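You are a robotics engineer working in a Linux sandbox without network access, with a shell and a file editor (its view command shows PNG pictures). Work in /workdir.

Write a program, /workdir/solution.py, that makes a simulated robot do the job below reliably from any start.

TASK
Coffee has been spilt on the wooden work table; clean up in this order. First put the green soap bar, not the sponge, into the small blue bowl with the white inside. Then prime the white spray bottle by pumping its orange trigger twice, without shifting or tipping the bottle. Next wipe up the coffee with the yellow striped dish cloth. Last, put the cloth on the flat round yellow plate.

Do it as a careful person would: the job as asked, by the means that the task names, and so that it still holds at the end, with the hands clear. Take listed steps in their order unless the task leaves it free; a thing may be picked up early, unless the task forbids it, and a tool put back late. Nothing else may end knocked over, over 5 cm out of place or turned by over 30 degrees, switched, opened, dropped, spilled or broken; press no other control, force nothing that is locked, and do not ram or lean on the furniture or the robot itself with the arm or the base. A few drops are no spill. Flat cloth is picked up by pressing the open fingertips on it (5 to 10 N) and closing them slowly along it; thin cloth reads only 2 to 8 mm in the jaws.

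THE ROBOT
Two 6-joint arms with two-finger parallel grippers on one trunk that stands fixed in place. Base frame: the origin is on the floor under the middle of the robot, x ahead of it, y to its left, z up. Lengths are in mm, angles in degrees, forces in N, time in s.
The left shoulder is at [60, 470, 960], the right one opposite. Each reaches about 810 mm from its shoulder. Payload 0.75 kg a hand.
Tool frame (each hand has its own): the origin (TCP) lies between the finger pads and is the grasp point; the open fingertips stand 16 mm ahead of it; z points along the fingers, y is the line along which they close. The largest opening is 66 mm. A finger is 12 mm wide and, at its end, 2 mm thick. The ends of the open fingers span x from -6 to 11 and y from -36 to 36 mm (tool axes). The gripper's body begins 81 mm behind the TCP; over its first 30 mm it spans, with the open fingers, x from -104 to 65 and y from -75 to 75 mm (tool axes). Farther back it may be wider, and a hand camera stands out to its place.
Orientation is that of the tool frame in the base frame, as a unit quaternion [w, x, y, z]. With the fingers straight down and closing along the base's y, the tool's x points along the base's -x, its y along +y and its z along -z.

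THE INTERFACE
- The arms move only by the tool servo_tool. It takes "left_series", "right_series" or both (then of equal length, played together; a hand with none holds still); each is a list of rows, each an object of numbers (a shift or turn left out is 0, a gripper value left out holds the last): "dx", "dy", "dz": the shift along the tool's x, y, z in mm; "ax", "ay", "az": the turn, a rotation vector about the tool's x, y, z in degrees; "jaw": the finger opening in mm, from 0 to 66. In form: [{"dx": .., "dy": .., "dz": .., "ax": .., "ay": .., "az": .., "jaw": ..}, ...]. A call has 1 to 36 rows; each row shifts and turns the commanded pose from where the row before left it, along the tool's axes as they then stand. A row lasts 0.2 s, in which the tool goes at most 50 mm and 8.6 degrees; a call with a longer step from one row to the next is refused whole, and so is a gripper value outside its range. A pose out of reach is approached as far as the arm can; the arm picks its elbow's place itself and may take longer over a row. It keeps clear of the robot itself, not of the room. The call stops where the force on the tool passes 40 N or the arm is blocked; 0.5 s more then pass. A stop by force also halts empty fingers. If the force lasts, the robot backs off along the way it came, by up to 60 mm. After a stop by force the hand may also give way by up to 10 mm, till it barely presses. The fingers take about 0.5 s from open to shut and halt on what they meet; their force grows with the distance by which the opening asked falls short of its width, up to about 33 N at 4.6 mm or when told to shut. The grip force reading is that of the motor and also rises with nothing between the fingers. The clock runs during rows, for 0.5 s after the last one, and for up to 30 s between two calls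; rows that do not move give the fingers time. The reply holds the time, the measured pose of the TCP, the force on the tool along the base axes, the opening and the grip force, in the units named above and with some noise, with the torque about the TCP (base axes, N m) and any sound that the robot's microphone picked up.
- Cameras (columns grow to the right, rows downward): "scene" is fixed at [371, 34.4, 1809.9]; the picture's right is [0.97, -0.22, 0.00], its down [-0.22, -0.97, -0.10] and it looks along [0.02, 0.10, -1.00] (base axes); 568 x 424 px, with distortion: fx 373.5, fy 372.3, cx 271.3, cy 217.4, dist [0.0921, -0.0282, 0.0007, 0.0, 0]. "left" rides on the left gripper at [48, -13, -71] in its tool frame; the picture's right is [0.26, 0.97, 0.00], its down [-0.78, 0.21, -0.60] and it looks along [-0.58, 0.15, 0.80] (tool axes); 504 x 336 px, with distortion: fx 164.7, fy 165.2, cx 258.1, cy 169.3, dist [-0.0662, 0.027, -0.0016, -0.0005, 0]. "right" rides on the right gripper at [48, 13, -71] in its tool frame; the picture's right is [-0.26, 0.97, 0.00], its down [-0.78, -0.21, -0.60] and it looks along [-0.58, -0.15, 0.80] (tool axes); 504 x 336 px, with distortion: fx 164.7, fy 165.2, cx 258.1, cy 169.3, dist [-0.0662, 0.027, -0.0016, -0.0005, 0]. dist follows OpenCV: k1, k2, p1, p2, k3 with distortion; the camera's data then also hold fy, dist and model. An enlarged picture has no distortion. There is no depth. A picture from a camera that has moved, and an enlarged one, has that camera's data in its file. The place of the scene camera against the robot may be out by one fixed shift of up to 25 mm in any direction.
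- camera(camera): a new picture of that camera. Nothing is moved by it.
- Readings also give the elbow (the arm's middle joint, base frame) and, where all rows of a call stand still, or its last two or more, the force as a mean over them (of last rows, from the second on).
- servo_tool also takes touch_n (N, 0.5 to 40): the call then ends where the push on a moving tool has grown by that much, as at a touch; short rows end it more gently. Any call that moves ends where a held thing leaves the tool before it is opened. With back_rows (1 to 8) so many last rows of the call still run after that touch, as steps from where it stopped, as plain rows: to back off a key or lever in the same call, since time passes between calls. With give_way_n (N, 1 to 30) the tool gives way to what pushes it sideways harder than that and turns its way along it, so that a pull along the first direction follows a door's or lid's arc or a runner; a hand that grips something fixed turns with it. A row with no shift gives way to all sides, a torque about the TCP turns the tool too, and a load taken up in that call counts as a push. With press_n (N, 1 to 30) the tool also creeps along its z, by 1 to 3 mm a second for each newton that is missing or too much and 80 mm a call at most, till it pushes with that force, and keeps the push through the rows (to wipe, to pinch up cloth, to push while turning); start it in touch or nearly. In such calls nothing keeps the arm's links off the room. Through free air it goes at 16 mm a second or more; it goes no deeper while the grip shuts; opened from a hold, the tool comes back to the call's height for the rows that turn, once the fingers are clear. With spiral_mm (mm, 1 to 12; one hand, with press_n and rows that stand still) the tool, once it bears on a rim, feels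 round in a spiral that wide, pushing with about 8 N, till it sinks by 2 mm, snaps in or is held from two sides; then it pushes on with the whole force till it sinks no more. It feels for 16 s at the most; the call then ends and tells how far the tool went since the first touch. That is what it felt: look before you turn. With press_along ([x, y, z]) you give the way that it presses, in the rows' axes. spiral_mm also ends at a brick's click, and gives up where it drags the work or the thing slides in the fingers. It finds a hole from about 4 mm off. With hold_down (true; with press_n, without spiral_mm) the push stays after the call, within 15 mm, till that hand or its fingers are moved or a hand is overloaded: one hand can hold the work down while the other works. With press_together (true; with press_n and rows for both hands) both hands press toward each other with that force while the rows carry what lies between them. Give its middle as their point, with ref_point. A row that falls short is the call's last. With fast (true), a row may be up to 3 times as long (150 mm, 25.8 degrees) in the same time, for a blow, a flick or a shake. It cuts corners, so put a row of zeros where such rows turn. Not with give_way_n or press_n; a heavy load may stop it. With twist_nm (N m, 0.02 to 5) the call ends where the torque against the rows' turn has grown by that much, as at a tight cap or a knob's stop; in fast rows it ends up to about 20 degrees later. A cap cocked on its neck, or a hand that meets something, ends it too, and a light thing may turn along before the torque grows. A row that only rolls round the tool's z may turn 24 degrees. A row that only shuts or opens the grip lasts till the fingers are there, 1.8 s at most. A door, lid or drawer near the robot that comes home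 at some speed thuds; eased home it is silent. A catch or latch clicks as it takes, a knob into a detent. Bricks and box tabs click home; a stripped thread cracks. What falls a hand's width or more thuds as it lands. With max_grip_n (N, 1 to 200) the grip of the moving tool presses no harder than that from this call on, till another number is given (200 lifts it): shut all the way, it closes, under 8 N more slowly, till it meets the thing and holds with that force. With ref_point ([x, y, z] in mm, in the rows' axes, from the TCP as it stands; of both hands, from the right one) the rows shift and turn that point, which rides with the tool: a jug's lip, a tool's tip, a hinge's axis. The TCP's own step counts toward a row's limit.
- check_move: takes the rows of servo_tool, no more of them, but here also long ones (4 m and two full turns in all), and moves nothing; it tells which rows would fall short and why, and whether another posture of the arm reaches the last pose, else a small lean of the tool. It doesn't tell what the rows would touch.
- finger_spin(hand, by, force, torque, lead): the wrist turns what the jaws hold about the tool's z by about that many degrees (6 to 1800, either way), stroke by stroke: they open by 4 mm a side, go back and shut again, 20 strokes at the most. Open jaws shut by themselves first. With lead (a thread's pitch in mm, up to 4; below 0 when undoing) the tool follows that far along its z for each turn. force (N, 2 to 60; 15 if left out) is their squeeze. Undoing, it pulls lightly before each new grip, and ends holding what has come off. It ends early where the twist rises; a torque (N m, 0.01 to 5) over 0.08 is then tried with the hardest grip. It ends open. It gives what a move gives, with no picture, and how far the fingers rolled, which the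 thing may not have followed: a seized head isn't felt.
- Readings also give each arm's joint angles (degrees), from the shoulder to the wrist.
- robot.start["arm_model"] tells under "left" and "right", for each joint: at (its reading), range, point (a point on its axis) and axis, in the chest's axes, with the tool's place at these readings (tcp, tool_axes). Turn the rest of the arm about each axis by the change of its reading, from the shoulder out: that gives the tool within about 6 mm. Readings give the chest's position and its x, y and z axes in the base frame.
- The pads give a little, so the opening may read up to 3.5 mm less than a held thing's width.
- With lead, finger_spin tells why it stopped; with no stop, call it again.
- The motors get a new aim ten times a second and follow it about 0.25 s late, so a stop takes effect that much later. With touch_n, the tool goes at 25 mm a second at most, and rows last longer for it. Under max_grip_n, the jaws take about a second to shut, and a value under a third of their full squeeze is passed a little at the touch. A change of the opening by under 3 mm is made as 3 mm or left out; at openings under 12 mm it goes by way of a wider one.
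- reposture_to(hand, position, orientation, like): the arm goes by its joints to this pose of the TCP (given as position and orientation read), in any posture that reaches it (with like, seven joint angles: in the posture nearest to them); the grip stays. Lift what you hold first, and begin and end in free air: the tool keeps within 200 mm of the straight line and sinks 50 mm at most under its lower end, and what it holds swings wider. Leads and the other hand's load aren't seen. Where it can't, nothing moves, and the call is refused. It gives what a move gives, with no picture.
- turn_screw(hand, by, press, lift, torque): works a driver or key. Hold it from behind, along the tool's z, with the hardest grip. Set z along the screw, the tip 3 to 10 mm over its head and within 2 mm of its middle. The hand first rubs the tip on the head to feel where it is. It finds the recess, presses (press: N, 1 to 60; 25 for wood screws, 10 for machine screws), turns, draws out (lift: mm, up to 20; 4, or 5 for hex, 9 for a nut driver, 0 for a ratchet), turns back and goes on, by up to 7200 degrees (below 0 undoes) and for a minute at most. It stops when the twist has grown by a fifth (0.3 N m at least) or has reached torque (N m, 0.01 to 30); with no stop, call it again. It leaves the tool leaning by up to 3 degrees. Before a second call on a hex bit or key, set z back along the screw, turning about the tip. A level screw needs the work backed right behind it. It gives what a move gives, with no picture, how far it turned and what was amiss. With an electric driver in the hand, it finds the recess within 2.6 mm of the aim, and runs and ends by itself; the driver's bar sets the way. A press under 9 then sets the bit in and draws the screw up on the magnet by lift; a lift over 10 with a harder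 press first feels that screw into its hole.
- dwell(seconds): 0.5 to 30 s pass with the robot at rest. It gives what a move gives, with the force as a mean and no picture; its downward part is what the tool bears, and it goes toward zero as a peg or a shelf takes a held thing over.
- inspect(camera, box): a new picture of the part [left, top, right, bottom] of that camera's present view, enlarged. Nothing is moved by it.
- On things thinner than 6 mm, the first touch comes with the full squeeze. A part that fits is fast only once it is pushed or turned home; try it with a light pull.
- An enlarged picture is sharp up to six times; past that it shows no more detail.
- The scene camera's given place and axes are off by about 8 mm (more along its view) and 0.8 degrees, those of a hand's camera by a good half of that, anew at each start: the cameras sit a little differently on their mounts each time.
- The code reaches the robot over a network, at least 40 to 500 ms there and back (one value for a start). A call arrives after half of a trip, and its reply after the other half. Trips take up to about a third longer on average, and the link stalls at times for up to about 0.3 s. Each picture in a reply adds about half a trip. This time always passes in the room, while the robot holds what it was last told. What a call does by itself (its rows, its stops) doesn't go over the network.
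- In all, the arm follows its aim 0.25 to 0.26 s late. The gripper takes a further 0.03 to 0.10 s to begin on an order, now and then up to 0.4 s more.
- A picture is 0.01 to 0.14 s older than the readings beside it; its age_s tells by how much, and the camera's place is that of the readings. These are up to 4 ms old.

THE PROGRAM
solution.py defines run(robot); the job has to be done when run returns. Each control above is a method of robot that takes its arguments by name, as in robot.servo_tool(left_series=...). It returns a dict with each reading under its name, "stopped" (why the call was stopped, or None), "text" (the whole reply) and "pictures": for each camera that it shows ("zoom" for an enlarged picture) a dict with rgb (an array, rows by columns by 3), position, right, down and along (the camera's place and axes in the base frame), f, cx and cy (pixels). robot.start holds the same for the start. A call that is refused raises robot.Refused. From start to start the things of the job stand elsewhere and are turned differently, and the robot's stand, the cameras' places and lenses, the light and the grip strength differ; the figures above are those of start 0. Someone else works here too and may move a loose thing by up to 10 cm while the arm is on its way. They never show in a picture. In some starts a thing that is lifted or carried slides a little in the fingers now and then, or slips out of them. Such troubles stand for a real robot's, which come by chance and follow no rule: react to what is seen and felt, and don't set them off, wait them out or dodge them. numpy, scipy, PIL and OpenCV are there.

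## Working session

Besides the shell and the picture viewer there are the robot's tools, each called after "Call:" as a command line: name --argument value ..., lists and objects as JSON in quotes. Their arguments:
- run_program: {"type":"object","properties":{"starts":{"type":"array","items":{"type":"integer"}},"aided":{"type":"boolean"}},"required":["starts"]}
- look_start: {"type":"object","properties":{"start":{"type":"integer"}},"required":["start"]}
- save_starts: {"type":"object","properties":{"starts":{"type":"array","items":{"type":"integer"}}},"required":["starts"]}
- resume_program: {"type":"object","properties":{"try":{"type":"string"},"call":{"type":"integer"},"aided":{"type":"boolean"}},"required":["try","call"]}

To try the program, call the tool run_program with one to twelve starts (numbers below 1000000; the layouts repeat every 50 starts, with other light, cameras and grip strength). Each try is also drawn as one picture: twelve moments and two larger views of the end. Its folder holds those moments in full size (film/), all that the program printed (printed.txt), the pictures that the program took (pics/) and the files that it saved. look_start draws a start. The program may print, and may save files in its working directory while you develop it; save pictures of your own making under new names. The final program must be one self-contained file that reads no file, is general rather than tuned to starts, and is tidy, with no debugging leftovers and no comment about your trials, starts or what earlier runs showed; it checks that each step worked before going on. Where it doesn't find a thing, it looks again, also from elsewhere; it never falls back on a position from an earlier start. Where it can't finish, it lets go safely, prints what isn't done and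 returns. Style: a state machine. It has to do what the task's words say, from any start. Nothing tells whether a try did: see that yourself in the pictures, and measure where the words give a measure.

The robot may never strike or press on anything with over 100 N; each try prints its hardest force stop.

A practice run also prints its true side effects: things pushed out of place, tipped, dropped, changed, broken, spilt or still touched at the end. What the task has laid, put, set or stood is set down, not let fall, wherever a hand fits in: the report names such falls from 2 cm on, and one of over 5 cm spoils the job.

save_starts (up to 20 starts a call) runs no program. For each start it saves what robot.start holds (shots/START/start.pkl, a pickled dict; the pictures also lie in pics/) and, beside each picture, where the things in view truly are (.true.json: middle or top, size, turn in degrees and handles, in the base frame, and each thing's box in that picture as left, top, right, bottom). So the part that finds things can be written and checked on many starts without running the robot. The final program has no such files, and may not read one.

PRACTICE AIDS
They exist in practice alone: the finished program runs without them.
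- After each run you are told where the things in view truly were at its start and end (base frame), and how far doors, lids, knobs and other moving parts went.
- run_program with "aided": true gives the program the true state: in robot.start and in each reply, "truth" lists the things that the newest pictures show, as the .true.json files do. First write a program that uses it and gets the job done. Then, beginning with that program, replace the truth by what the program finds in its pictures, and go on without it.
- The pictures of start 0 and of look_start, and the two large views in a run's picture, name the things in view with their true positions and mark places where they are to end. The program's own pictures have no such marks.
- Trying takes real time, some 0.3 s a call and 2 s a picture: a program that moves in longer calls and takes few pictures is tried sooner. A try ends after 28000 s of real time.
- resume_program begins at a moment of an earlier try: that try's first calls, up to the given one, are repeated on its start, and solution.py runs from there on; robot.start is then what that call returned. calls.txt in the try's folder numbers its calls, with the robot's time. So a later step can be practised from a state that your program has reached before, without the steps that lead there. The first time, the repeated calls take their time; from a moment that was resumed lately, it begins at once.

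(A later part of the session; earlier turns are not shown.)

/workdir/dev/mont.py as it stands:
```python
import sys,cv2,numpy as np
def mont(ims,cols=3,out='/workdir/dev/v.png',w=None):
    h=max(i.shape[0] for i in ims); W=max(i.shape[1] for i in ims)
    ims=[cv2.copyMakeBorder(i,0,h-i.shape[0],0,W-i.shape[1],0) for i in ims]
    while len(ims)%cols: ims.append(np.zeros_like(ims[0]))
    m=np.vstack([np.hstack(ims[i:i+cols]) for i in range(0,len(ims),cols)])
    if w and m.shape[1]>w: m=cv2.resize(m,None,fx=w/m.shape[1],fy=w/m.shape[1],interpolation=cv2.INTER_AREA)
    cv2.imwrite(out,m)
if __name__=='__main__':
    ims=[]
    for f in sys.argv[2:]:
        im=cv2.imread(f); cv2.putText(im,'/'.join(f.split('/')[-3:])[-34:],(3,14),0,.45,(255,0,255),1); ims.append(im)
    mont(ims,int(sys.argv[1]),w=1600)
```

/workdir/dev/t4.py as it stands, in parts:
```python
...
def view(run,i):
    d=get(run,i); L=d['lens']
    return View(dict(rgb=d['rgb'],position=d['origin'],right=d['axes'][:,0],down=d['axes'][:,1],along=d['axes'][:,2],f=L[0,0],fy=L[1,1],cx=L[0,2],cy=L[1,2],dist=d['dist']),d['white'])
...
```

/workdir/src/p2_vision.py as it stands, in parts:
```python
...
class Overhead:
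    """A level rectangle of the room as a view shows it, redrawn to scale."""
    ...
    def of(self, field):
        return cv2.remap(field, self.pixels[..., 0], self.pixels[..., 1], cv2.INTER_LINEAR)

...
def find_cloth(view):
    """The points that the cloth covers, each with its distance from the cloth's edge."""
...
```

```bash
cd /workdir && cat dev/t4.py dev/views.py; grep -v "bottle \[" runs/031_start54/log.txt | cut -c1-200 | sed -n 1,50p
```

```text
import sys; sys.path.insert(0,'/workdir/dev')
from t1 import *
from views import get
def view(run,i):
    d=get(run,i); L=d['lens']
    return View(dict(rgb=d['rgb'],position=d['origin'],right=d['axes'][:,0],down=d['axes'][:,1],along=d['axes'][:,2],f=L[0,0],fy=L[1,1],cx=L[0,2],cy=L[1,2],dist=d['dist']),d['white'])
if __name__=='__main__':
    run=sys.argv[1]; c=np.array([530,30,860.]); ims=[]
    def top(i): v=view(run,i); return Overhead(v,TABLE,c,170,.7).of(v.rgb).astype(np.float32)
    a=top(sys.argv[2]); ims.append(a[...,::-1].astype(np.uint8))
    for i in sys.argv[3:]:
        b=top(i); g=np.median((b+5)/(a+5),axis=(0,1)); r=cv2.GaussianBlur((b+5)/(a+5)/g,(0,0),1.5)
        print(i,g,np.percentile(r,[5,10,25,50],axis=(0,1)).round(2).tolist())
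        ims+= [b[...,::-1].astype(np.uint8),np.clip(128+(r-1)*500,0,255).astype(np.uint8)[...,::-1]]
    mont(ims,3,w=1460)
import sys,pickle; sys.path.insert(0,'/workdir/dev')
import cv2,numpy as np,glob
from mont import mont
def get(run,i):
    d=sorted(glob.glob(f'/workdir/runs/{run}*'),key=len)[0]
    return pickle.load(open(f'{d}/view{int(i):03d}.pkl','rb'))
if __name__=='__main__':
    ims=[]
    for a in sys.argv[2:]:
        if ':' in a: run,a=a.split(':')
        v=get(run,a); im=v['rgb'][...,::-1].copy()
        if im.shape[1]!=504: im=cv2.resize(im,None,fx=min(504/im.shape[1],376/im.shape[0]),fy=min(504/im.shape[1],376/im.shape[0]),interpolation=cv2.INTER_AREA)
        cv2.putText(im,f"{run}:{a} {v['tag']}",(3,14),0,.45,(255,0,255),1); ims.append(im)
    mont(ims,int(sys.argv[1]),w=1520)
   4.5 #1 l begin/park/travel/move P=[ 166.7  240.  1015. ] e=[-3.3  5.  -5. ] F=[-3. 10. -5.] q=[ 66 -18 118  -1  82   1] j=66.0 
   5.9 #2 l begin/set_jaw P=[ 166.8  239.6 1015.3] e=[-3.2  4.6 -4.7] F=[-2. 10. -4.] q=[ 66 -18 118  -1  82   1] j=66.0 
   8.8 #3 r begin/park/travel/move P=[ 171.5 -234.7 1018.3] e=[ 1.5  0.3 -1.7] F=[ 6. 12.  6.] q=[ 65 -18 116   0  82   0] j=66.0 
  10.2 #4 r begin/set_jaw P=[ 171.3 -235.  1018.1] e=[ 1.3 -0.  -1.9] F=[ 5. 12.  4.] q=[ 65 -18 117   0  82   0] j=66.0 
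  10.2       truth l soap bar=[570.0, 320.0, 884.0]/-90.0/0 dish cloth=[560.0, -167.0, 862.0]// side plate=[570.0, 320.0, 869.0]/-90.0/0  blue bowl=[478.0, 98.0, 891.0]/179.0/0
  10.2    scene v0
  10.2       truth l soap bar=[570.0, 320.0, 884.0]/-90.0/0 dish cloth=[560.0, -167.0, 862.0]// side plate=[570.0, 320.0, 869.0]/-90.0/0  blue bowl=[478.0, 98.0, 891.0]/179.0/0
  10.2    scene v1
  10.2    find_plate [585. 324. 879.] yaw 0 [0.8]
  10.2    find_bowl [490. 101. 921.] yaw 0 [0.94]
  10.2    find_cloth [ 569.3 -166.2  868. ] n=5912 depth=53 []
  10.2    find_soap None [0.0]
  10.2    find_soap [585.7 323.8 900. ] yaw 90 [0.44]
  10.2    find_spill [589.9 -13.3 860. ] n=1125 depth=30 []
  16.9 #7 l take_soap/travel/move P=[584.6 362.7 998.3] e=[-1.  -0.4 -3.5] F=[-22.   2.  -7.] q=[  4  37  49  21  93 -85] j=66.0 
  16.9       truth l soap bar=[570.0, 320.0, 884.0]/-90.0/0 dish cloth=[560.0, -167.0, 862.0]// side plate=[570.0, 320.0, 869.0]/-90.0/0 ray bottle=[640.0, 117.0, 995.0]/90.0/0
  16.9    look v2  shift=[15.5  1.6  0.5] twist=[ 0.   3.4 -1. ] P=[600.1 364.3 998.8] level=-0.7 mount=[ 50.9 -13.8 -74.3] 0.91 white=[237. 233. 230.]
  16.9    find_soap [586.2 324.3 900. ] yaw 89 [0.51, 0.51]
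  19.6 #9 l take_soap/trim P=[588.  340.4 951.2] e=[  0.5   2.1 -20.6] F=[28. -4.  2.] q=[  7  36  59  19  85 -86] j=66.0 
  19.6       truth l soap bar=[570.0, 320.0, 884.0]/-90.0/0 dish cloth=[560.0, -167.0, 862.0]// side plate=[570.0, 320.0, 869.0]/-90.0/0 ray bottle=[640.0, 117.0, 995.0]/90.0/0  blue bowl=[478.0, 98.0
  19.6    look v3  shift=[14.6  3.8  0. ] twist=[-0.1  2.7 -0.6] P=[587.1 342.6 950.7] level=-2.1 mount=[ 50.9 -13.8 -74.3] 0.91 white=[242. 239. 237.]
  19.6    find_soap [585.7 324.3 900. ] yaw 89 [0.53, 0.53]
  21.7 #11 l take_soap/trim P=[585.5 332.1 944. ] e=[  0.3   2.7 -20.7] F=[26. -3.  2.] q=[  9  35  62  18  81 -86] j=66.0 
  21.7       truth l soap bar=[570.0, 320.0, 884.0]/-90.0/0 dish cloth=[560.0, -167.0, 862.0]// side plate=[570.0, 320.0, 869.0]/-90.0/0 ray bottle=[640.0, 117.0, 995.0]/90.0/0  blue bowl=[478.0, 98.0
  21.7    look v4  shift=[14.9  3.9 -0. ] twist=[-0.2  2.3 -0.3] P=[585.8 332.2 944. ] level=0.1 mount=[ 50.9 -13.8 -74.3] 0.91 white=[241. 237. 236.]
  21.7    find_soap [586.  324.3 900. ] yaw 89 [0.54, 0.54]
  23.9 #13 l take_soap/trim P=[585.9 327.4 933.3] e=[  0.1   3.3 -14.2] F=[19. -2.  3.] q=[ 10  35  64  17  78 -85] j=66.0 
  23.9       truth l soap bar=[570.0, 320.0, 884.0]/-90.0/0 dish cloth=[560.0, -167.0, 862.0]// side plate=[570.0, 320.0, 869.0]/-90.0/0 ray bottle=[640.0, 117.0, 995.0]/90.0/0  blue bowl=[478.0, 98.0
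  23.9    look v5  shift=[13.9  2.6 -0. ] twist=[-0.4  2.8 -0.2] P=[584.9 326.1 933.3] level=1.2 mount=[ 50.9 -13.8 -74.3] 0.91 white=[227. 225. 222.]
  23.9    find_soap [585.5 323.8 900. ] yaw 89 [0.55, 0.55]
  26.0 #15 l take_soap/trim P=[585.8 323.5 929.3] e=[ 0.5  3.6 -0.1] F=[6. 1. 6.] q=[ 10  35  65  17  77 -85] j=66.0 
  27.3 #16 l take_soap/trim P=[585.4 321.1 906.3] e=[0.5 4.  0.7] F=[4. 0. 6.] q=[ 10  37  65  18  76 -86] j=66.0 
  28.4 #17 l take_soap/trim P=[585.7 318.2 895.9] e=[0.9 4.2 0.7] F=[ 4. -1.  6.] q=[ 10  38  66  18  74 -86] j=66.0 
  30.0 #18 l take_soap/set_jaw P=[585.8 318.1 895.5] e=[1.  4.1 0.3] F=[10. -0. 10.] q=[ 10  38  66  18  74 -86] j=54.2 
  31.7 #19 l take_soap/move_by P=[583.2 316.8 924.4] e=[ -1.6   2.8 -25.8] F=[ -3.   1. -10.] q=[ 11  38  60  18  82 -83] j=54.2 
  33.1 #20 l put_soap/move P=[582.2 319.  973.2] e=[ -1.    2.2 -13.7] F=[-18.   3.  -8.] q=[ 11  38  51  16  92 -79] j=54.2 
  37.2 #21 l put_soap/travel/move P=[488.9 103.8 971.6] e=[0. 0. 0.] F=[ 4. -4.  2.] q=[ 40  30  64   4  70 -17] j=0.0 STOP stopped in row 13 (left hand): the held thing left the tool; the commanded p
  39.5 #22 l recover/set_jaw P=[488.9 103.8 971.6] e=[0. 0. 0.] F=[-6.  4. -2.] q=[ 40  30  64   4  70 -17] j=65.8 
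  40.7 #23 l recover/park/move_by P=[485.7 106.2 986.3] e=[ -1.2  -0.2 -13.7] F=[-4.  3. -8.] q=[ 40  30  61   4  74 -17] j=65.8 
  44.0 #24 l recover/park/travel/move P=[ 170.9  233.8 1020. ] e=[ 0.9 -1.2 -0. ] F=[  6. -12.   3.] q=[ 68 -21 119   0  79   3] j=65.8 
  45.4 #25 r recover/set_jaw P=[ 171.  -235.9 1018.6] e=[ 1.  -0.9 -1.4] F=[-1.  1.  0.] q=[ 65 -18 117   0  81   0] j=66.0 
  45.4       truth l soap bar=[472.0, 105.0, 906.0]/-60.0/44 dish cloth=[560.0, -167.0, 862.0]// side plate=[570.0, 320.0, 869.0]/-90.0/0  blue bowl=[478.0, 98.0, 891.0]/179.0/0
  45.4    scene v6
  45.4    find_plate [585. 324. 879.] yaw 0 [0.8]
  45.4    find_bowl [490. 101. 921.] yaw 0 [0.81]
  45.4    find_cloth [ 569.3 -166.2  868. ] n=5914 depth=53 []
  45.4    find_soap [489.1 104.3 900. ] yaw 117 [0.26, 0.53]
  50.9 #27 l prime/roll_over/travel/move P=[ 467.5  114.  1114.5] e=[-4.4  3.3  3.6] F=[-9. 11. -1.] q=[  60   12  103 -106   59   29] j=65.8 
  54.3 #28 l prime/move P=[ 501.5  110.5 1106.5] e=[-4.1  1.   4.6] F=[-9. 13. -5.] q=[ 56  15  88 -78  52 -86] j=65.8 
  54.3       truth l soap bar=[472.0, 105.0, 906.0]/-60.0/44 dish cloth=[560.0, -167.0, 862.0]// side plate=[570.0, 320.0, 869.0]/-90.0/0 ray bottle=[640.0, 117.0, 995.0]/90.0/0  blue bowl=[478.0, 98.
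```

```bash
cd /workdir && python3 - <<'E'
import sys; sys.path.insert(0,'/workdir/dev')
from t4 import *
ims=[]
for run,i in [('031_start51',1),('031_start51',12),('031_start51',16),('031_start59',1)]:
    v=view(run,i); c=find_cloth(v)
    top=Overhead(v,868,np.array([560,-130,0.]),170,1.); im=top.of(v.rgb)[...,::-1].copy(); m=top.of(v.colours['cloth'])
    if c:
        for q in c.points[c.depths<3]: cv2.circle(im,tuple((q[:2]-top.corner)[::-1].astype(int).tolist()),1,(255,0,0))
    cv2.putText(im,f'{run}:{i}',(3,14),0,.45,(255,0,255),1); ims+=[im]+[cv2.cvtColor((top.of(v.colours[k])*255).astype(np.uint8),cv2.COLOR_GRAY2BGR) for k in ('cloth','yellow','wood')]
    print(run,i,v.white,c and (c.place,len(c.points)))
    print(top.of(v.rgb)[120:220:10,180].tolist())
mont(ims,4,w=1360)
E
```

```text
031_start51 1 [255. 255. 254.] (array([636.2, -93.4, 868. ]), 1668)
[[255, 227, 166], [254, 224, 168], [255, 232, 185], [255, 235, 198], [255, 230, 192], [255, 230, 185], [255, 227, 175], [255, 230, 182], [255, 229, 179], [255, 228, 166]]
031_start51 12 [255. 255. 254.] (array([636.2, -93.3, 868. ]), 1660)
[[255, 225, 164], [253, 224, 166], [255, 233, 186], [255, 235, 197], [255, 230, 191], [255, 229, 184], [255, 228, 175], [255, 229, 180], [255, 230, 179], [255, 227, 166]]
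031_start51 16 [255. 255. 254.] None
[[252, 223, 161], [250, 220, 163], [254, 226, 179], [108, 88, 58], [73, 57, 42], [59, 46, 36], [57, 45, 40], [36, 23, 17], [31, 21, 16], [51, 37, 22]]
031_start59 1 [241. 234. 225.] (array([ 507.8, -244. ,  868. ]), 6074)
[[196, 145, 89], [132, 69, 20], [106, 40, 1], [117, 49, 6], [170, 111, 52], [209, 160, 92], [209, 161, 92], [185, 132, 69], [191, 135, 72], [195, 140, 76]]
```

View /workdir/dev/v.png

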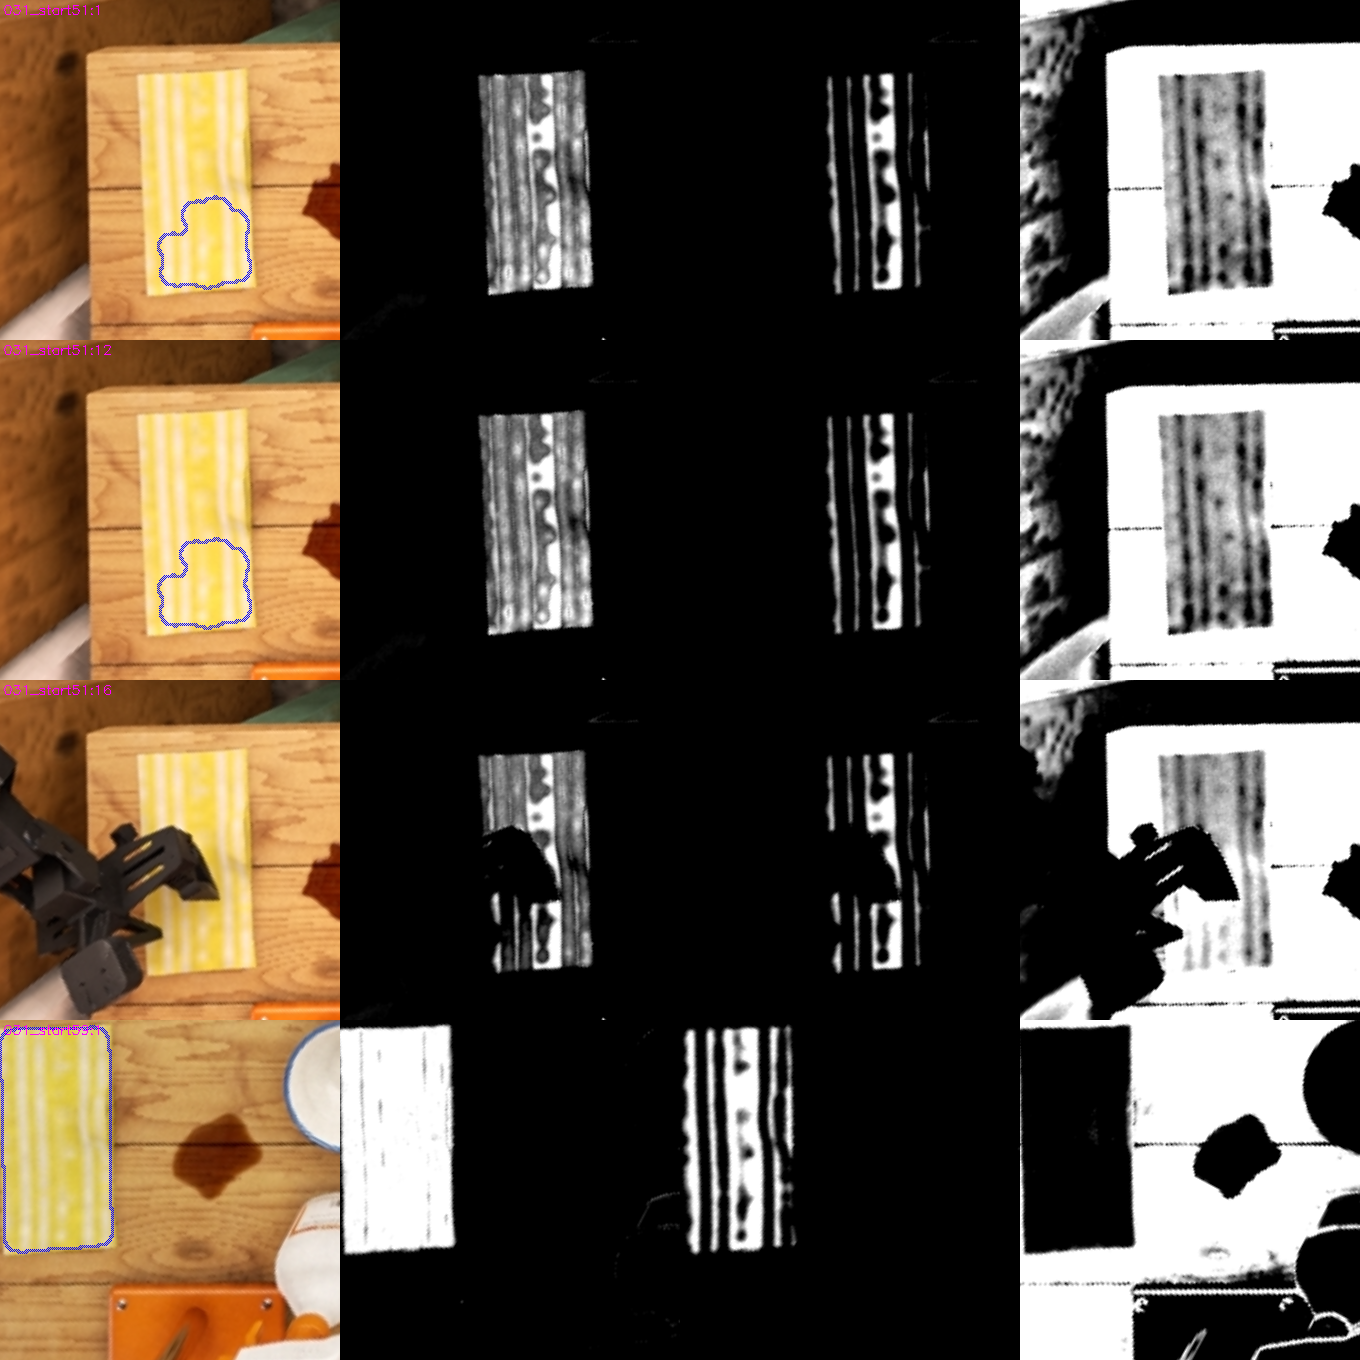

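```bash
cd /workdir && ls shots | sort -n | tr '\n' ' '; ls dev; cat dev/t1.py dev/t22.py; ls shots/1 shots/1/pics; ls runs | wc -l; df -h /workdir | tail -1; nproc
```

```text
0 1 2 3 4 5 6 7 8 9 10 11 12 13 14 15 16 17 18 19 20 21 22 23 24 25 26 27 28 29 30 31 32 33 34 35 36 37 38 39 a1.py
a2.py
a3.py
a4.py
a5.py
a6.py
a7.py
b1.py
b2.py
b3.py
b4.py
e1.py
e2.py
e3.py
e4.py
e5.py
e6.py
e7.py
e8.py
ed.py
kin.py
lib0.py
lib1.py
lib2.py
m0.png
m1.png
m2.png
m3.png
m4.png
mont.py
mont0.png
mont12.png
mont24.png
mont36.png
mountfit.pkl
mounts.pkl
pumps.py
reg.py
t1.py
t10.py
t11.py
t12.py
t13.py
t14.py
t15.py
t16.py
t17.py
t18.py
t19.py
t2.py
t20.py
t21.py
t22.py
t23.py
t24.py
t25.py
t26.py
t27.py
t28.py
t29.py
t3.py
t4.py
t5.py
t6.py
t7.py
t8.py
t9.py
tab.py
tail.py
tests.py
things.pkl
v.png
v2.png
views.py
vis0.py
import sys,json,glob,time; sys.path.insert(0,'/workdir/dev')
exec(open('/workdir/src/p1_base.py').read()+open('/workdir/src/p2_vision.py').read())
from mont import mont
from kin import load
np.set_printoptions(precision=1, suppress=True, linewidth=170)
def pic(path):
    d=json.load(open(path[:-4]+'.json')); d['rgb']=cv2.imread(path)[...,::-1].copy(); return d
_fit=Shape.fit; SC=[]
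def fit(*a):
    r=_fit(*a); SC.append(round(float(r[1]),2)); return r
Shape.fit=fit
def draw(v,things,tag=''):
    im=v.rgb[...,::-1].copy()
    def poly(P,c): cv2.polylines(im,[(v.project(P)*8).astype(np.int32)],True,c,1,cv2.LINE_AA,3)
    for k,t in things.items():
        if t is None: continue
        if k=='plate': poly(t.place+ring(90),(255,0,255))
        if k=='bowl': poly(t.place+ring(60),(0,0,255))
        if k=='soap': poly(t.place+np.array([[40,27.5,0],[40,-27.5,0],[-40,-27.5,0],[-40,27.5,0]])@spun(t.yaw*UP).T,(255,0,0))
        if k=='bottle': poly(t.place+np.array([[58,0,262],[46,13,270],[-35,13,270],[-35,-13,270],[46,-13,270]])@spun(t.yaw*UP).T,(255,0,0)); poly(t.place+ring(52,0,squash=.55)@spun(t.yaw*UP).T,(255,0,0))
        if k in('cloth','spill'):
            for u in v.project(t.points[t.depths<3]).astype(int): cv2.circle(im,tuple(u.tolist()),0,(255,255,0))
    cv2.putText(im,tag,(3,14),0,.5,(255,0,255),2)
    return im
def everything(v):
    return dict(plate=find_plate(v),bowl=find_bowl(v),bottle=find_bottle(v),soap=find_soap(v,900),cloth=find_cloth(v),spill=find_spill(v))
if __name__=='__main__':
    ims=[]
    for s in range(40):
        v=View(load(s)['pictures']['scene']); SC.clear(); t0=time.time()
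        T={t['name']:t for t in json.load(open(glob.glob(f'/workdir/shots/{s}/pics/*scene.true.json')[0]))['things']}
        c=np.array(T['side plate']['centre']); F=everything(v)
        ref=dict(plate=c,bowl=np.array(T.get('small blue bowl',{'centre':c})['centre']),bottle=c+[70,-200,0],soap=c,cloth=c+[-10,-487,0],spill=c+[10,-330,0])
        z=PLATE.fit(v,F['plate'],((16,16,48,0),(2,2,6,1)),((2,2,8,0),(.5,.5,1,1)))[0].place[2]-PLATE_RIM if F['plate'] else 0
        print(s,SC,'z',z,*[f"{k}={'NONE' if t is None else (t.place-ref[k])[:2].round()}{round(t.yaw) if t and k in('soap','bottle') else ''}" for k,t in F.items()],'%.1fs'%(time.time()-t0))
        ims.append(draw(v,F,str(s)))
    pickle=None
    for i in range(0,40,9): mont(ims[i:i+9],3,out=f'/workdir/dev/m{i//9}.png')
import sys; sys.path.insert(0,'/workdir/dev')
from t4 import *
out=[]
for s in range(40):
    d=load(s); v=View(d['pictures']['scene']); c=find_cloth(v)
    tr=json.load(open(glob.glob(f'/workdir/shots/{s}/pics/*scene.true.json')[0]))
    tr=tr if isinstance(tr,list) else tr.get('things',tr)
    t=[x for x in tr if x['name']=='dish cloth']
    out.append(f"{s}:{None if c is None else (len(c.points),(c.place[:2]-t[0]['centre'][:2]).round().astype(int).tolist() if t else '?')}")
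print(' '.join(out))
shots/1:
pics
start.pkl

shots/1/pics:
000_left.json
000_left.png
000_left.true.json
000_right.json
000_right.png
000_right.true.json
000_scene.json
000_scene.png
000_scene.true.json
95
/dev/vda        252G  4.1G   78G   6% /
2
```

Call:
save_starts --starts '[100,101,102,103,104,105,106,107,108,109,110,111,112,113,114,115,116,117,118,119]'

```text
shots/100: start.pkl, pics/000_scene.true.json, pics/000_right.true.json, pics/000_left.true.json
shots/101: start.pkl, pics/000_scene.true.json, pics/000_right.true.json, pics/000_left.true.json
shots/102: start.pkl, pics/000_scene.true.json, pics/000_right.true.json, pics/000_left.true.json
shots/103: start.pkl, pics/000_scene.true.json, pics/000_right.true.json, pics/000_left.true.json
shots/104: start.pkl, pics/000_scene.true.json, pics/000_right.true.json, pics/000_left.true.json
shots/105: start.pkl, pics/000_scene.true.json, pics/000_right.true.json, pics/000_left.true.json
shots/106: start.pkl, pics/000_scene.true.json, pics/000_right.true.json, pics/000_left.true.json
shots/107: start.pkl, pics/000_scene.true.json, pics/000_right.true.json, pics/000_left.true.json
shots/108: start.pkl, pics/000_scene.true.json, pics/000_right.true.json, pics/000_left.true.json
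shots/109: start.pkl, pics/000_scene.true.json, pics/000_right.true.json, pics/000_left.true.json
shots/110: start.pkl, pics/000_scene.true.json, pics/000_right.true.json, pics/000_left.true.json
shots/111: start.pkl, pics/000_scene.true.json, pics/000_right.true.json, pics/000_left.true.json
shots/112: start.pkl, pics/000_scene.true.json, pics/000_right.true.json, pics/000_left.true.json
shots/113: start.pkl, pics/000_scene.true.json, pics/000_right.true.json, pics/000_left.true.json
shots/114: start.pkl, pics/000_scene.true.json, pics/000_right.true.json, pics/000_left.true.json
shots/115: start.pkl, pics/000_scene.true.json, pics/000_right.true.json, pics/000_left.true.json
shots/116: start.pkl, pics/000_scene.true.json, pics/000_right.true.json, pics/000_left.true.json
shots/117: start.pkl, pics/000_scene.true.json, pics/000_right.true.json, pics/000_left.true.json
shots/118: start.pkl, pics/000_scene.true.json, pics/000_right.true.json, pics/000_left.true.json
shots/119: start.pkl, pics/000_scene.true.json, pics/000_right.true.json, pics/000_left.true.json
```

Call:
save_starts --starts '[120,121,122,123,124,125,126,127,128,129,130,131,132,133,134,135,136,137,138,139]'

```text
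shots/120: start.pkl, pics/000_scene.true.json, pics/000_right.true.json, pics/000_left.true.json
shots/121: start.pkl, pics/000_scene.true.json, pics/000_right.true.json, pics/000_left.true.json
shots/122: start.pkl, pics/000_scene.true.json, pics/000_right.true.json, pics/000_left.true.json
shots/123: start.pkl, pics/000_scene.true.json, pics/000_right.true.json, pics/000_left.true.json
shots/124: start.pkl, pics/000_scene.true.json, pics/000_right.true.json, pics/000_left.true.json
shots/125: start.pkl, pics/000_scene.true.json, pics/000_right.true.json, pics/000_left.true.json
shots/126: start.pkl, pics/000_scene.true.json, pics/000_right.true.json, pics/000_left.true.json
shots/127: start.pkl, pics/000_scene.true.json, pics/000_right.true.json, pics/000_left.true.json
shots/128: start.pkl, pics/000_scene.true.json, pics/000_right.true.json, pics/000_left.true.json
shots/129: start.pkl, pics/000_scene.true.json, pics/000_right.true.json, pics/000_left.true.json
shots/130: start.pkl, pics/000_scene.true.json, pics/000_right.true.json, pics/000_left.true.json
shots/131: start.pkl, pics/000_scene.true.json, pics/000_right.true.json, pics/000_left.true.json
shots/132: start.pkl, pics/000_scene.true.json, pics/000_right.true.json, pics/000_left.true.json
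shots/133: start.pkl, pics/000_scene.true.json, pics/000_right.true.json, pics/000_left.true.json
shots/134: start.pkl, pics/000_scene.true.json, pics/000_right.true.json, pics/000_left.true.json
shots/135: start.pkl, pics/000_scene.true.json, pics/000_right.true.json, pics/000_left.true.json
shots/136: start.pkl, pics/000_scene.true.json, pics/000_right.true.json, pics/000_left.true.json
shots/137: start.pkl, pics/000_scene.true.json, pics/000_right.true.json, pics/000_left.true.json
shots/138: start.pkl, pics/000_scene.true.json, pics/000_right.true.json, pics/000_left.true.json
shots/139: start.pkl, pics/000_scene.true.json, pics/000_right.true.json, pics/000_left.true.json
```

Call:
save_starts --starts '[150,151,152,153,154,155,156,157,158,159,160,161,162,163,164,165,166,167,168,169]'

```text
shots/150: start.pkl, pics/000_scene.true.json, pics/000_right.true.json, pics/000_left.true.json
shots/151: start.pkl, pics/000_scene.true.json, pics/000_right.true.json, pics/000_left.true.json
shots/152: start.pkl, pics/000_scene.true.json, pics/000_right.true.json, pics/000_left.true.json
shots/153: start.pkl, pics/000_scene.true.json, pics/000_right.true.json, pics/000_left.true.json
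shots/154: start.pkl, pics/000_scene.true.json, pics/000_right.true.json, pics/000_left.true.json
shots/155: start.pkl, pics/000_scene.true.json, pics/000_right.true.json, pics/000_left.true.json
shots/156: start.pkl, pics/000_scene.true.json, pics/000_right.true.json, pics/000_left.true.json
shots/157: start.pkl, pics/000_scene.true.json, pics/000_right.true.json, pics/000_left.true.json
shots/158: start.pkl, pics/000_scene.true.json, pics/000_right.true.json, pics/000_left.true.json
shots/159: start.pkl, pics/000_scene.true.json, pics/000_right.true.json, pics/000_left.true.json
shots/160: start.pkl, pics/000_scene.true.json, pics/000_right.true.json, pics/000_left.true.json
shots/161: start.pkl, pics/000_scene.true.json, pics/000_right.true.json, pics/000_left.true.json
shots/162: start.pkl, pics/000_scene.true.json, pics/000_right.true.json, pics/000_left.true.json
shots/163: start.pkl, pics/000_scene.true.json, pics/000_right.true.json, pics/000_left.true.json
shots/164: start.pkl, pics/000_scene.true.json, pics/000_right.true.json, pics/000_left.true.json
shots/165: start.pkl, pics/000_scene.true.json, pics/000_right.true.json, pics/000_left.true.json
shots/166: start.pkl, pics/000_scene.true.json, pics/000_right.true.json, pics/000_left.true.json
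shots/167: start.pkl, pics/000_scene.true.json, pics/000_right.true.json, pics/000_left.true.json
shots/168: start.pkl, pics/000_scene.true.json, pics/000_right.true.json, pics/000_left.true.json
shots/169: start.pkl, pics/000_scene.true.json, pics/000_right.true.json, pics/000_left.true.json
```

Call:
save_starts --starts '[170,171,172,173,174,175,176,177,178,179,180,181,182,183,184,185,186,187,188,189]'

```text
shots/170: start.pkl, pics/000_scene.true.json, pics/000_right.true.json, pics/000_left.true.json
shots/171: start.pkl, pics/000_scene.true.json, pics/000_right.true.json, pics/000_left.true.json
shots/172: start.pkl, pics/000_scene.true.json, pics/000_right.true.json, pics/000_left.true.json
shots/173: start.pkl, pics/000_scene.true.json, pics/000_right.true.json, pics/000_left.true.json
shots/174: start.pkl, pics/000_scene.true.json, pics/000_right.true.json, pics/000_left.true.json
shots/175: start.pkl, pics/000_scene.true.json, pics/000_right.true.json, pics/000_left.true.json
shots/176: start.pkl, pics/000_scene.true.json, pics/000_right.true.json, pics/000_left.true.json
shots/177: start.pkl, pics/000_scene.true.json, pics/000_right.true.json, pics/000_left.true.json
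shots/178: start.pkl, pics/000_scene.true.json, pics/000_right.true.json, pics/000_left.true.json
shots/179: start.pkl, pics/000_scene.true.json, pics/000_right.true.json, pics/000_left.true.json
shots/180: start.pkl, pics/000_scene.true.json, pics/000_right.true.json, pics/000_left.true.json
shots/181: start.pkl, pics/000_scene.true.json, pics/000_right.true.json, pics/000_left.true.json
shots/182: start.pkl, pics/000_scene.true.json, pics/000_right.true.json, pics/000_left.true.json
shots/183: start.pkl, pics/000_scene.true.json, pics/000_right.true.json, pics/000_left.true.json
shots/184: start.pkl, pics/000_scene.true.json, pics/000_right.true.json, pics/000_left.true.json
shots/185: start.pkl, pics/000_scene.true.json, pics/000_right.true.json, pics/000_left.true.json
shots/186: start.pkl, pics/000_scene.true.json, pics/000_right.true.json, pics/000_left.true.json
shots/187: start.pkl, pics/000_scene.true.json, pics/000_right.true.json, pics/000_left.true.json
shots/188: start.pkl, pics/000_scene.true.json, pics/000_right.true.json, pics/000_left.true.json
shots/189: start.pkl, pics/000_scene.true.json, pics/000_right.true.json, pics/000_left.true.json
```

Call:
save_starts --starts '[200,201,202,203,204,205,206,207,208,209,210,211,212,213,214,215,216,217,218,219]'

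```text
shots/200: start.pkl, pics/000_scene.true.json, pics/000_right.true.json, pics/000_left.true.json
shots/201: start.pkl, pics/000_scene.true.json, pics/000_right.true.json, pics/000_left.true.json
shots/202: start.pkl, pics/000_scene.true.json, pics/000_right.true.json, pics/000_left.true.json
shots/203: start.pkl, pics/000_scene.true.json, pics/000_right.true.json, pics/000_left.true.json
shots/204: start.pkl, pics/000_scene.true.json, pics/000_right.true.json, pics/000_left.true.json
shots/205: start.pkl, pics/000_scene.true.json, pics/000_right.true.json, pics/000_left.true.json
shots/206: start.pkl, pics/000_scene.true.json, pics/000_right.true.json, pics/000_left.true.json
shots/207: start.pkl, pics/000_scene.true.json, pics/000_right.true.json, pics/000_left.true.json
shots/208: start.pkl, pics/000_scene.true.json, pics/000_right.true.json, pics/000_left.true.json
shots/209: start.pkl, pics/000_scene.true.json, pics/000_right.true.json, pics/000_left.true.json
shots/210: start.pkl, pics/000_scene.true.json, pics/000_right.true.json, pics/000_left.true.json
shots/211: start.pkl, pics/000_scene.true.json, pics/000_right.true.json, pics/000_left.true.json
shots/212: start.pkl, pics/000_scene.true.json, pics/000_right.true.json, pics/000_left.true.json
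shots/213: start.pkl, pics/000_scene.true.json, pics/000_right.true.json, pics/000_left.true.json
shots/214: start.pkl, pics/000_scene.true.json, pics/000_right.true.json, pics/000_left.true.json
shots/215: start.pkl, pics/000_scene.true.json, pics/000_right.true.json, pics/000_left.true.json
shots/216: start.pkl, pics/000_scene.true.json, pics/000_right.true.json, pics/000_left.true.json
shots/217: start.pkl, pics/000_scene.true.json, pics/000_right.true.json, pics/000_left.true.json
shots/218: start.pkl, pics/000_scene.true.json, pics/000_right.true.json, pics/000_left.true.json
shots/219: start.pkl, pics/000_scene.true.json, pics/000_right.true.json, pics/000_left.true.json
```

Call:
save_starts --starts '[220,221,222,223,224,225,226,227,228,229,230,231,232,233,234,235,236,237,238,239]'

```text
shots/220: start.pkl, pics/000_scene.true.json, pics/000_right.true.json, pics/000_left.true.json
shots/221: start.pkl, pics/000_scene.true.json, pics/000_right.true.json, pics/000_left.true.json
shots/222: start.pkl, pics/000_scene.true.json, pics/000_right.true.json, pics/000_left.true.json
shots/223: start.pkl, pics/000_scene.true.json, pics/000_right.true.json, pics/000_left.true.json
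shots/224: start.pkl, pics/000_scene.true.json, pics/000_right.true.json, pics/000_left.true.json
shots/225: start.pkl, pics/000_scene.true.json, pics/000_right.true.json, pics/000_left.true.json
shots/226: start.pkl, pics/000_scene.true.json, pics/000_right.true.json, pics/000_left.true.json
shots/227: start.pkl, pics/000_scene.true.json, pics/000_right.true.json, pics/000_left.true.json
shots/228: start.pkl, pics/000_scene.true.json, pics/000_right.true.json, pics/000_left.true.json
shots/229: start.pkl, pics/000_scene.true.json, pics/000_right.true.json, pics/000_left.true.json
shots/230: start.pkl, pics/000_scene.true.json, pics/000_right.true.json, pics/000_left.true.json
shots/231: start.pkl, pics/000_scene.true.json, pics/000_right.true.json, pics/000_left.true.json
shots/232: start.pkl, pics/000_scene.true.json, pics/000_right.true.json, pics/000_left.true.json
shots/233: start.pkl, pics/000_scene.true.json, pics/000_right.true.json, pics/000_left.true.json
shots/234: start.pkl, pics/000_scene.true.json, pics/000_right.true.json, pics/000_left.true.json
shots/235: start.pkl, pics/000_scene.true.json, pics/000_right.true.json, pics/000_left.true.json
shots/236: start.pkl, pics/000_scene.true.json, pics/000_right.true.json, pics/000_left.true.json
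shots/237: start.pkl, pics/000_scene.true.json, pics/000_right.true.json, pics/000_left.true.json
shots/238: start.pkl, pics/000_scene.true.json, pics/000_right.true.json, pics/000_left.true.json
shots/239: start.pkl, pics/000_scene.true.json, pics/000_right.true.json, pics/000_left.true.json
```

Call:
save_starts --starts '[50,51,52,53,56,57,60,63,64,66,67,68,69,70,71,72,73,74,75,76]'

```text
shots/50: start.pkl, pics/000_scene.true.json, pics/000_right.true.json, pics/000_left.true.json
shots/51: start.pkl, pics/000_scene.true.json, pics/000_right.true.json, pics/000_left.true.json
shots/52: start.pkl, pics/000_scene.true.json, pics/000_right.true.json, pics/000_left.true.json
shots/53: start.pkl, pics/000_scene.true.json, pics/000_right.true.json, pics/000_left.true.json
shots/56: start.pkl, pics/000_scene.true.json, pics/000_right.true.json, pics/000_left.true.json
shots/57: start.pkl, pics/000_scene.true.json, pics/000_right.true.json, pics/000_left.true.json
shots/60: start.pkl, pics/000_scene.true.json, pics/000_right.true.json, pics/000_left.true.json
shots/63: start.pkl, pics/000_scene.true.json, pics/000_right.true.json, pics/000_left.true.json
shots/64: start.pkl, pics/000_scene.true.json, pics/000_right.true.json, pics/000_left.true.json
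shots/66: start.pkl, pics/000_scene.true.json, pics/000_right.true.json, pics/000_left.true.json
shots/67: start.pkl, pics/000_scene.true.json, pics/000_right.true.json, pics/000_left.true.json
shots/68: start.pkl, pics/000_scene.true.json, pics/000_right.true.json, pics/000_left.true.json
shots/69: start.pkl, pics/000_scene.true.json, pics/000_right.true.json, pics/000_left.true.json
shots/70: start.pkl, pics/000_scene.true.json, pics/000_right.true.json, pics/000_left.true.json
shots/71: start.pkl, pics/000_scene.true.json, pics/000_right.true.json, pics/000_left.true.json
shots/72: start.pkl, pics/000_scene.true.json, pics/000_right.true.json, pics/000_left.true.json
shots/73: start.pkl, pics/000_scene.true.json, pics/000_right.true.json, pics/000_left.true.json
shots/74: start.pkl, pics/000_scene.true.json, pics/000_right.true.json, pics/000_left.true.json
shots/75: start.pkl, pics/000_scene.true.json, pics/000_right.true.json, pics/000_left.true.json
shots/76: start.pkl, pics/000_scene.true.json, pics/000_right.true.json, pics/000_left.true.json
```

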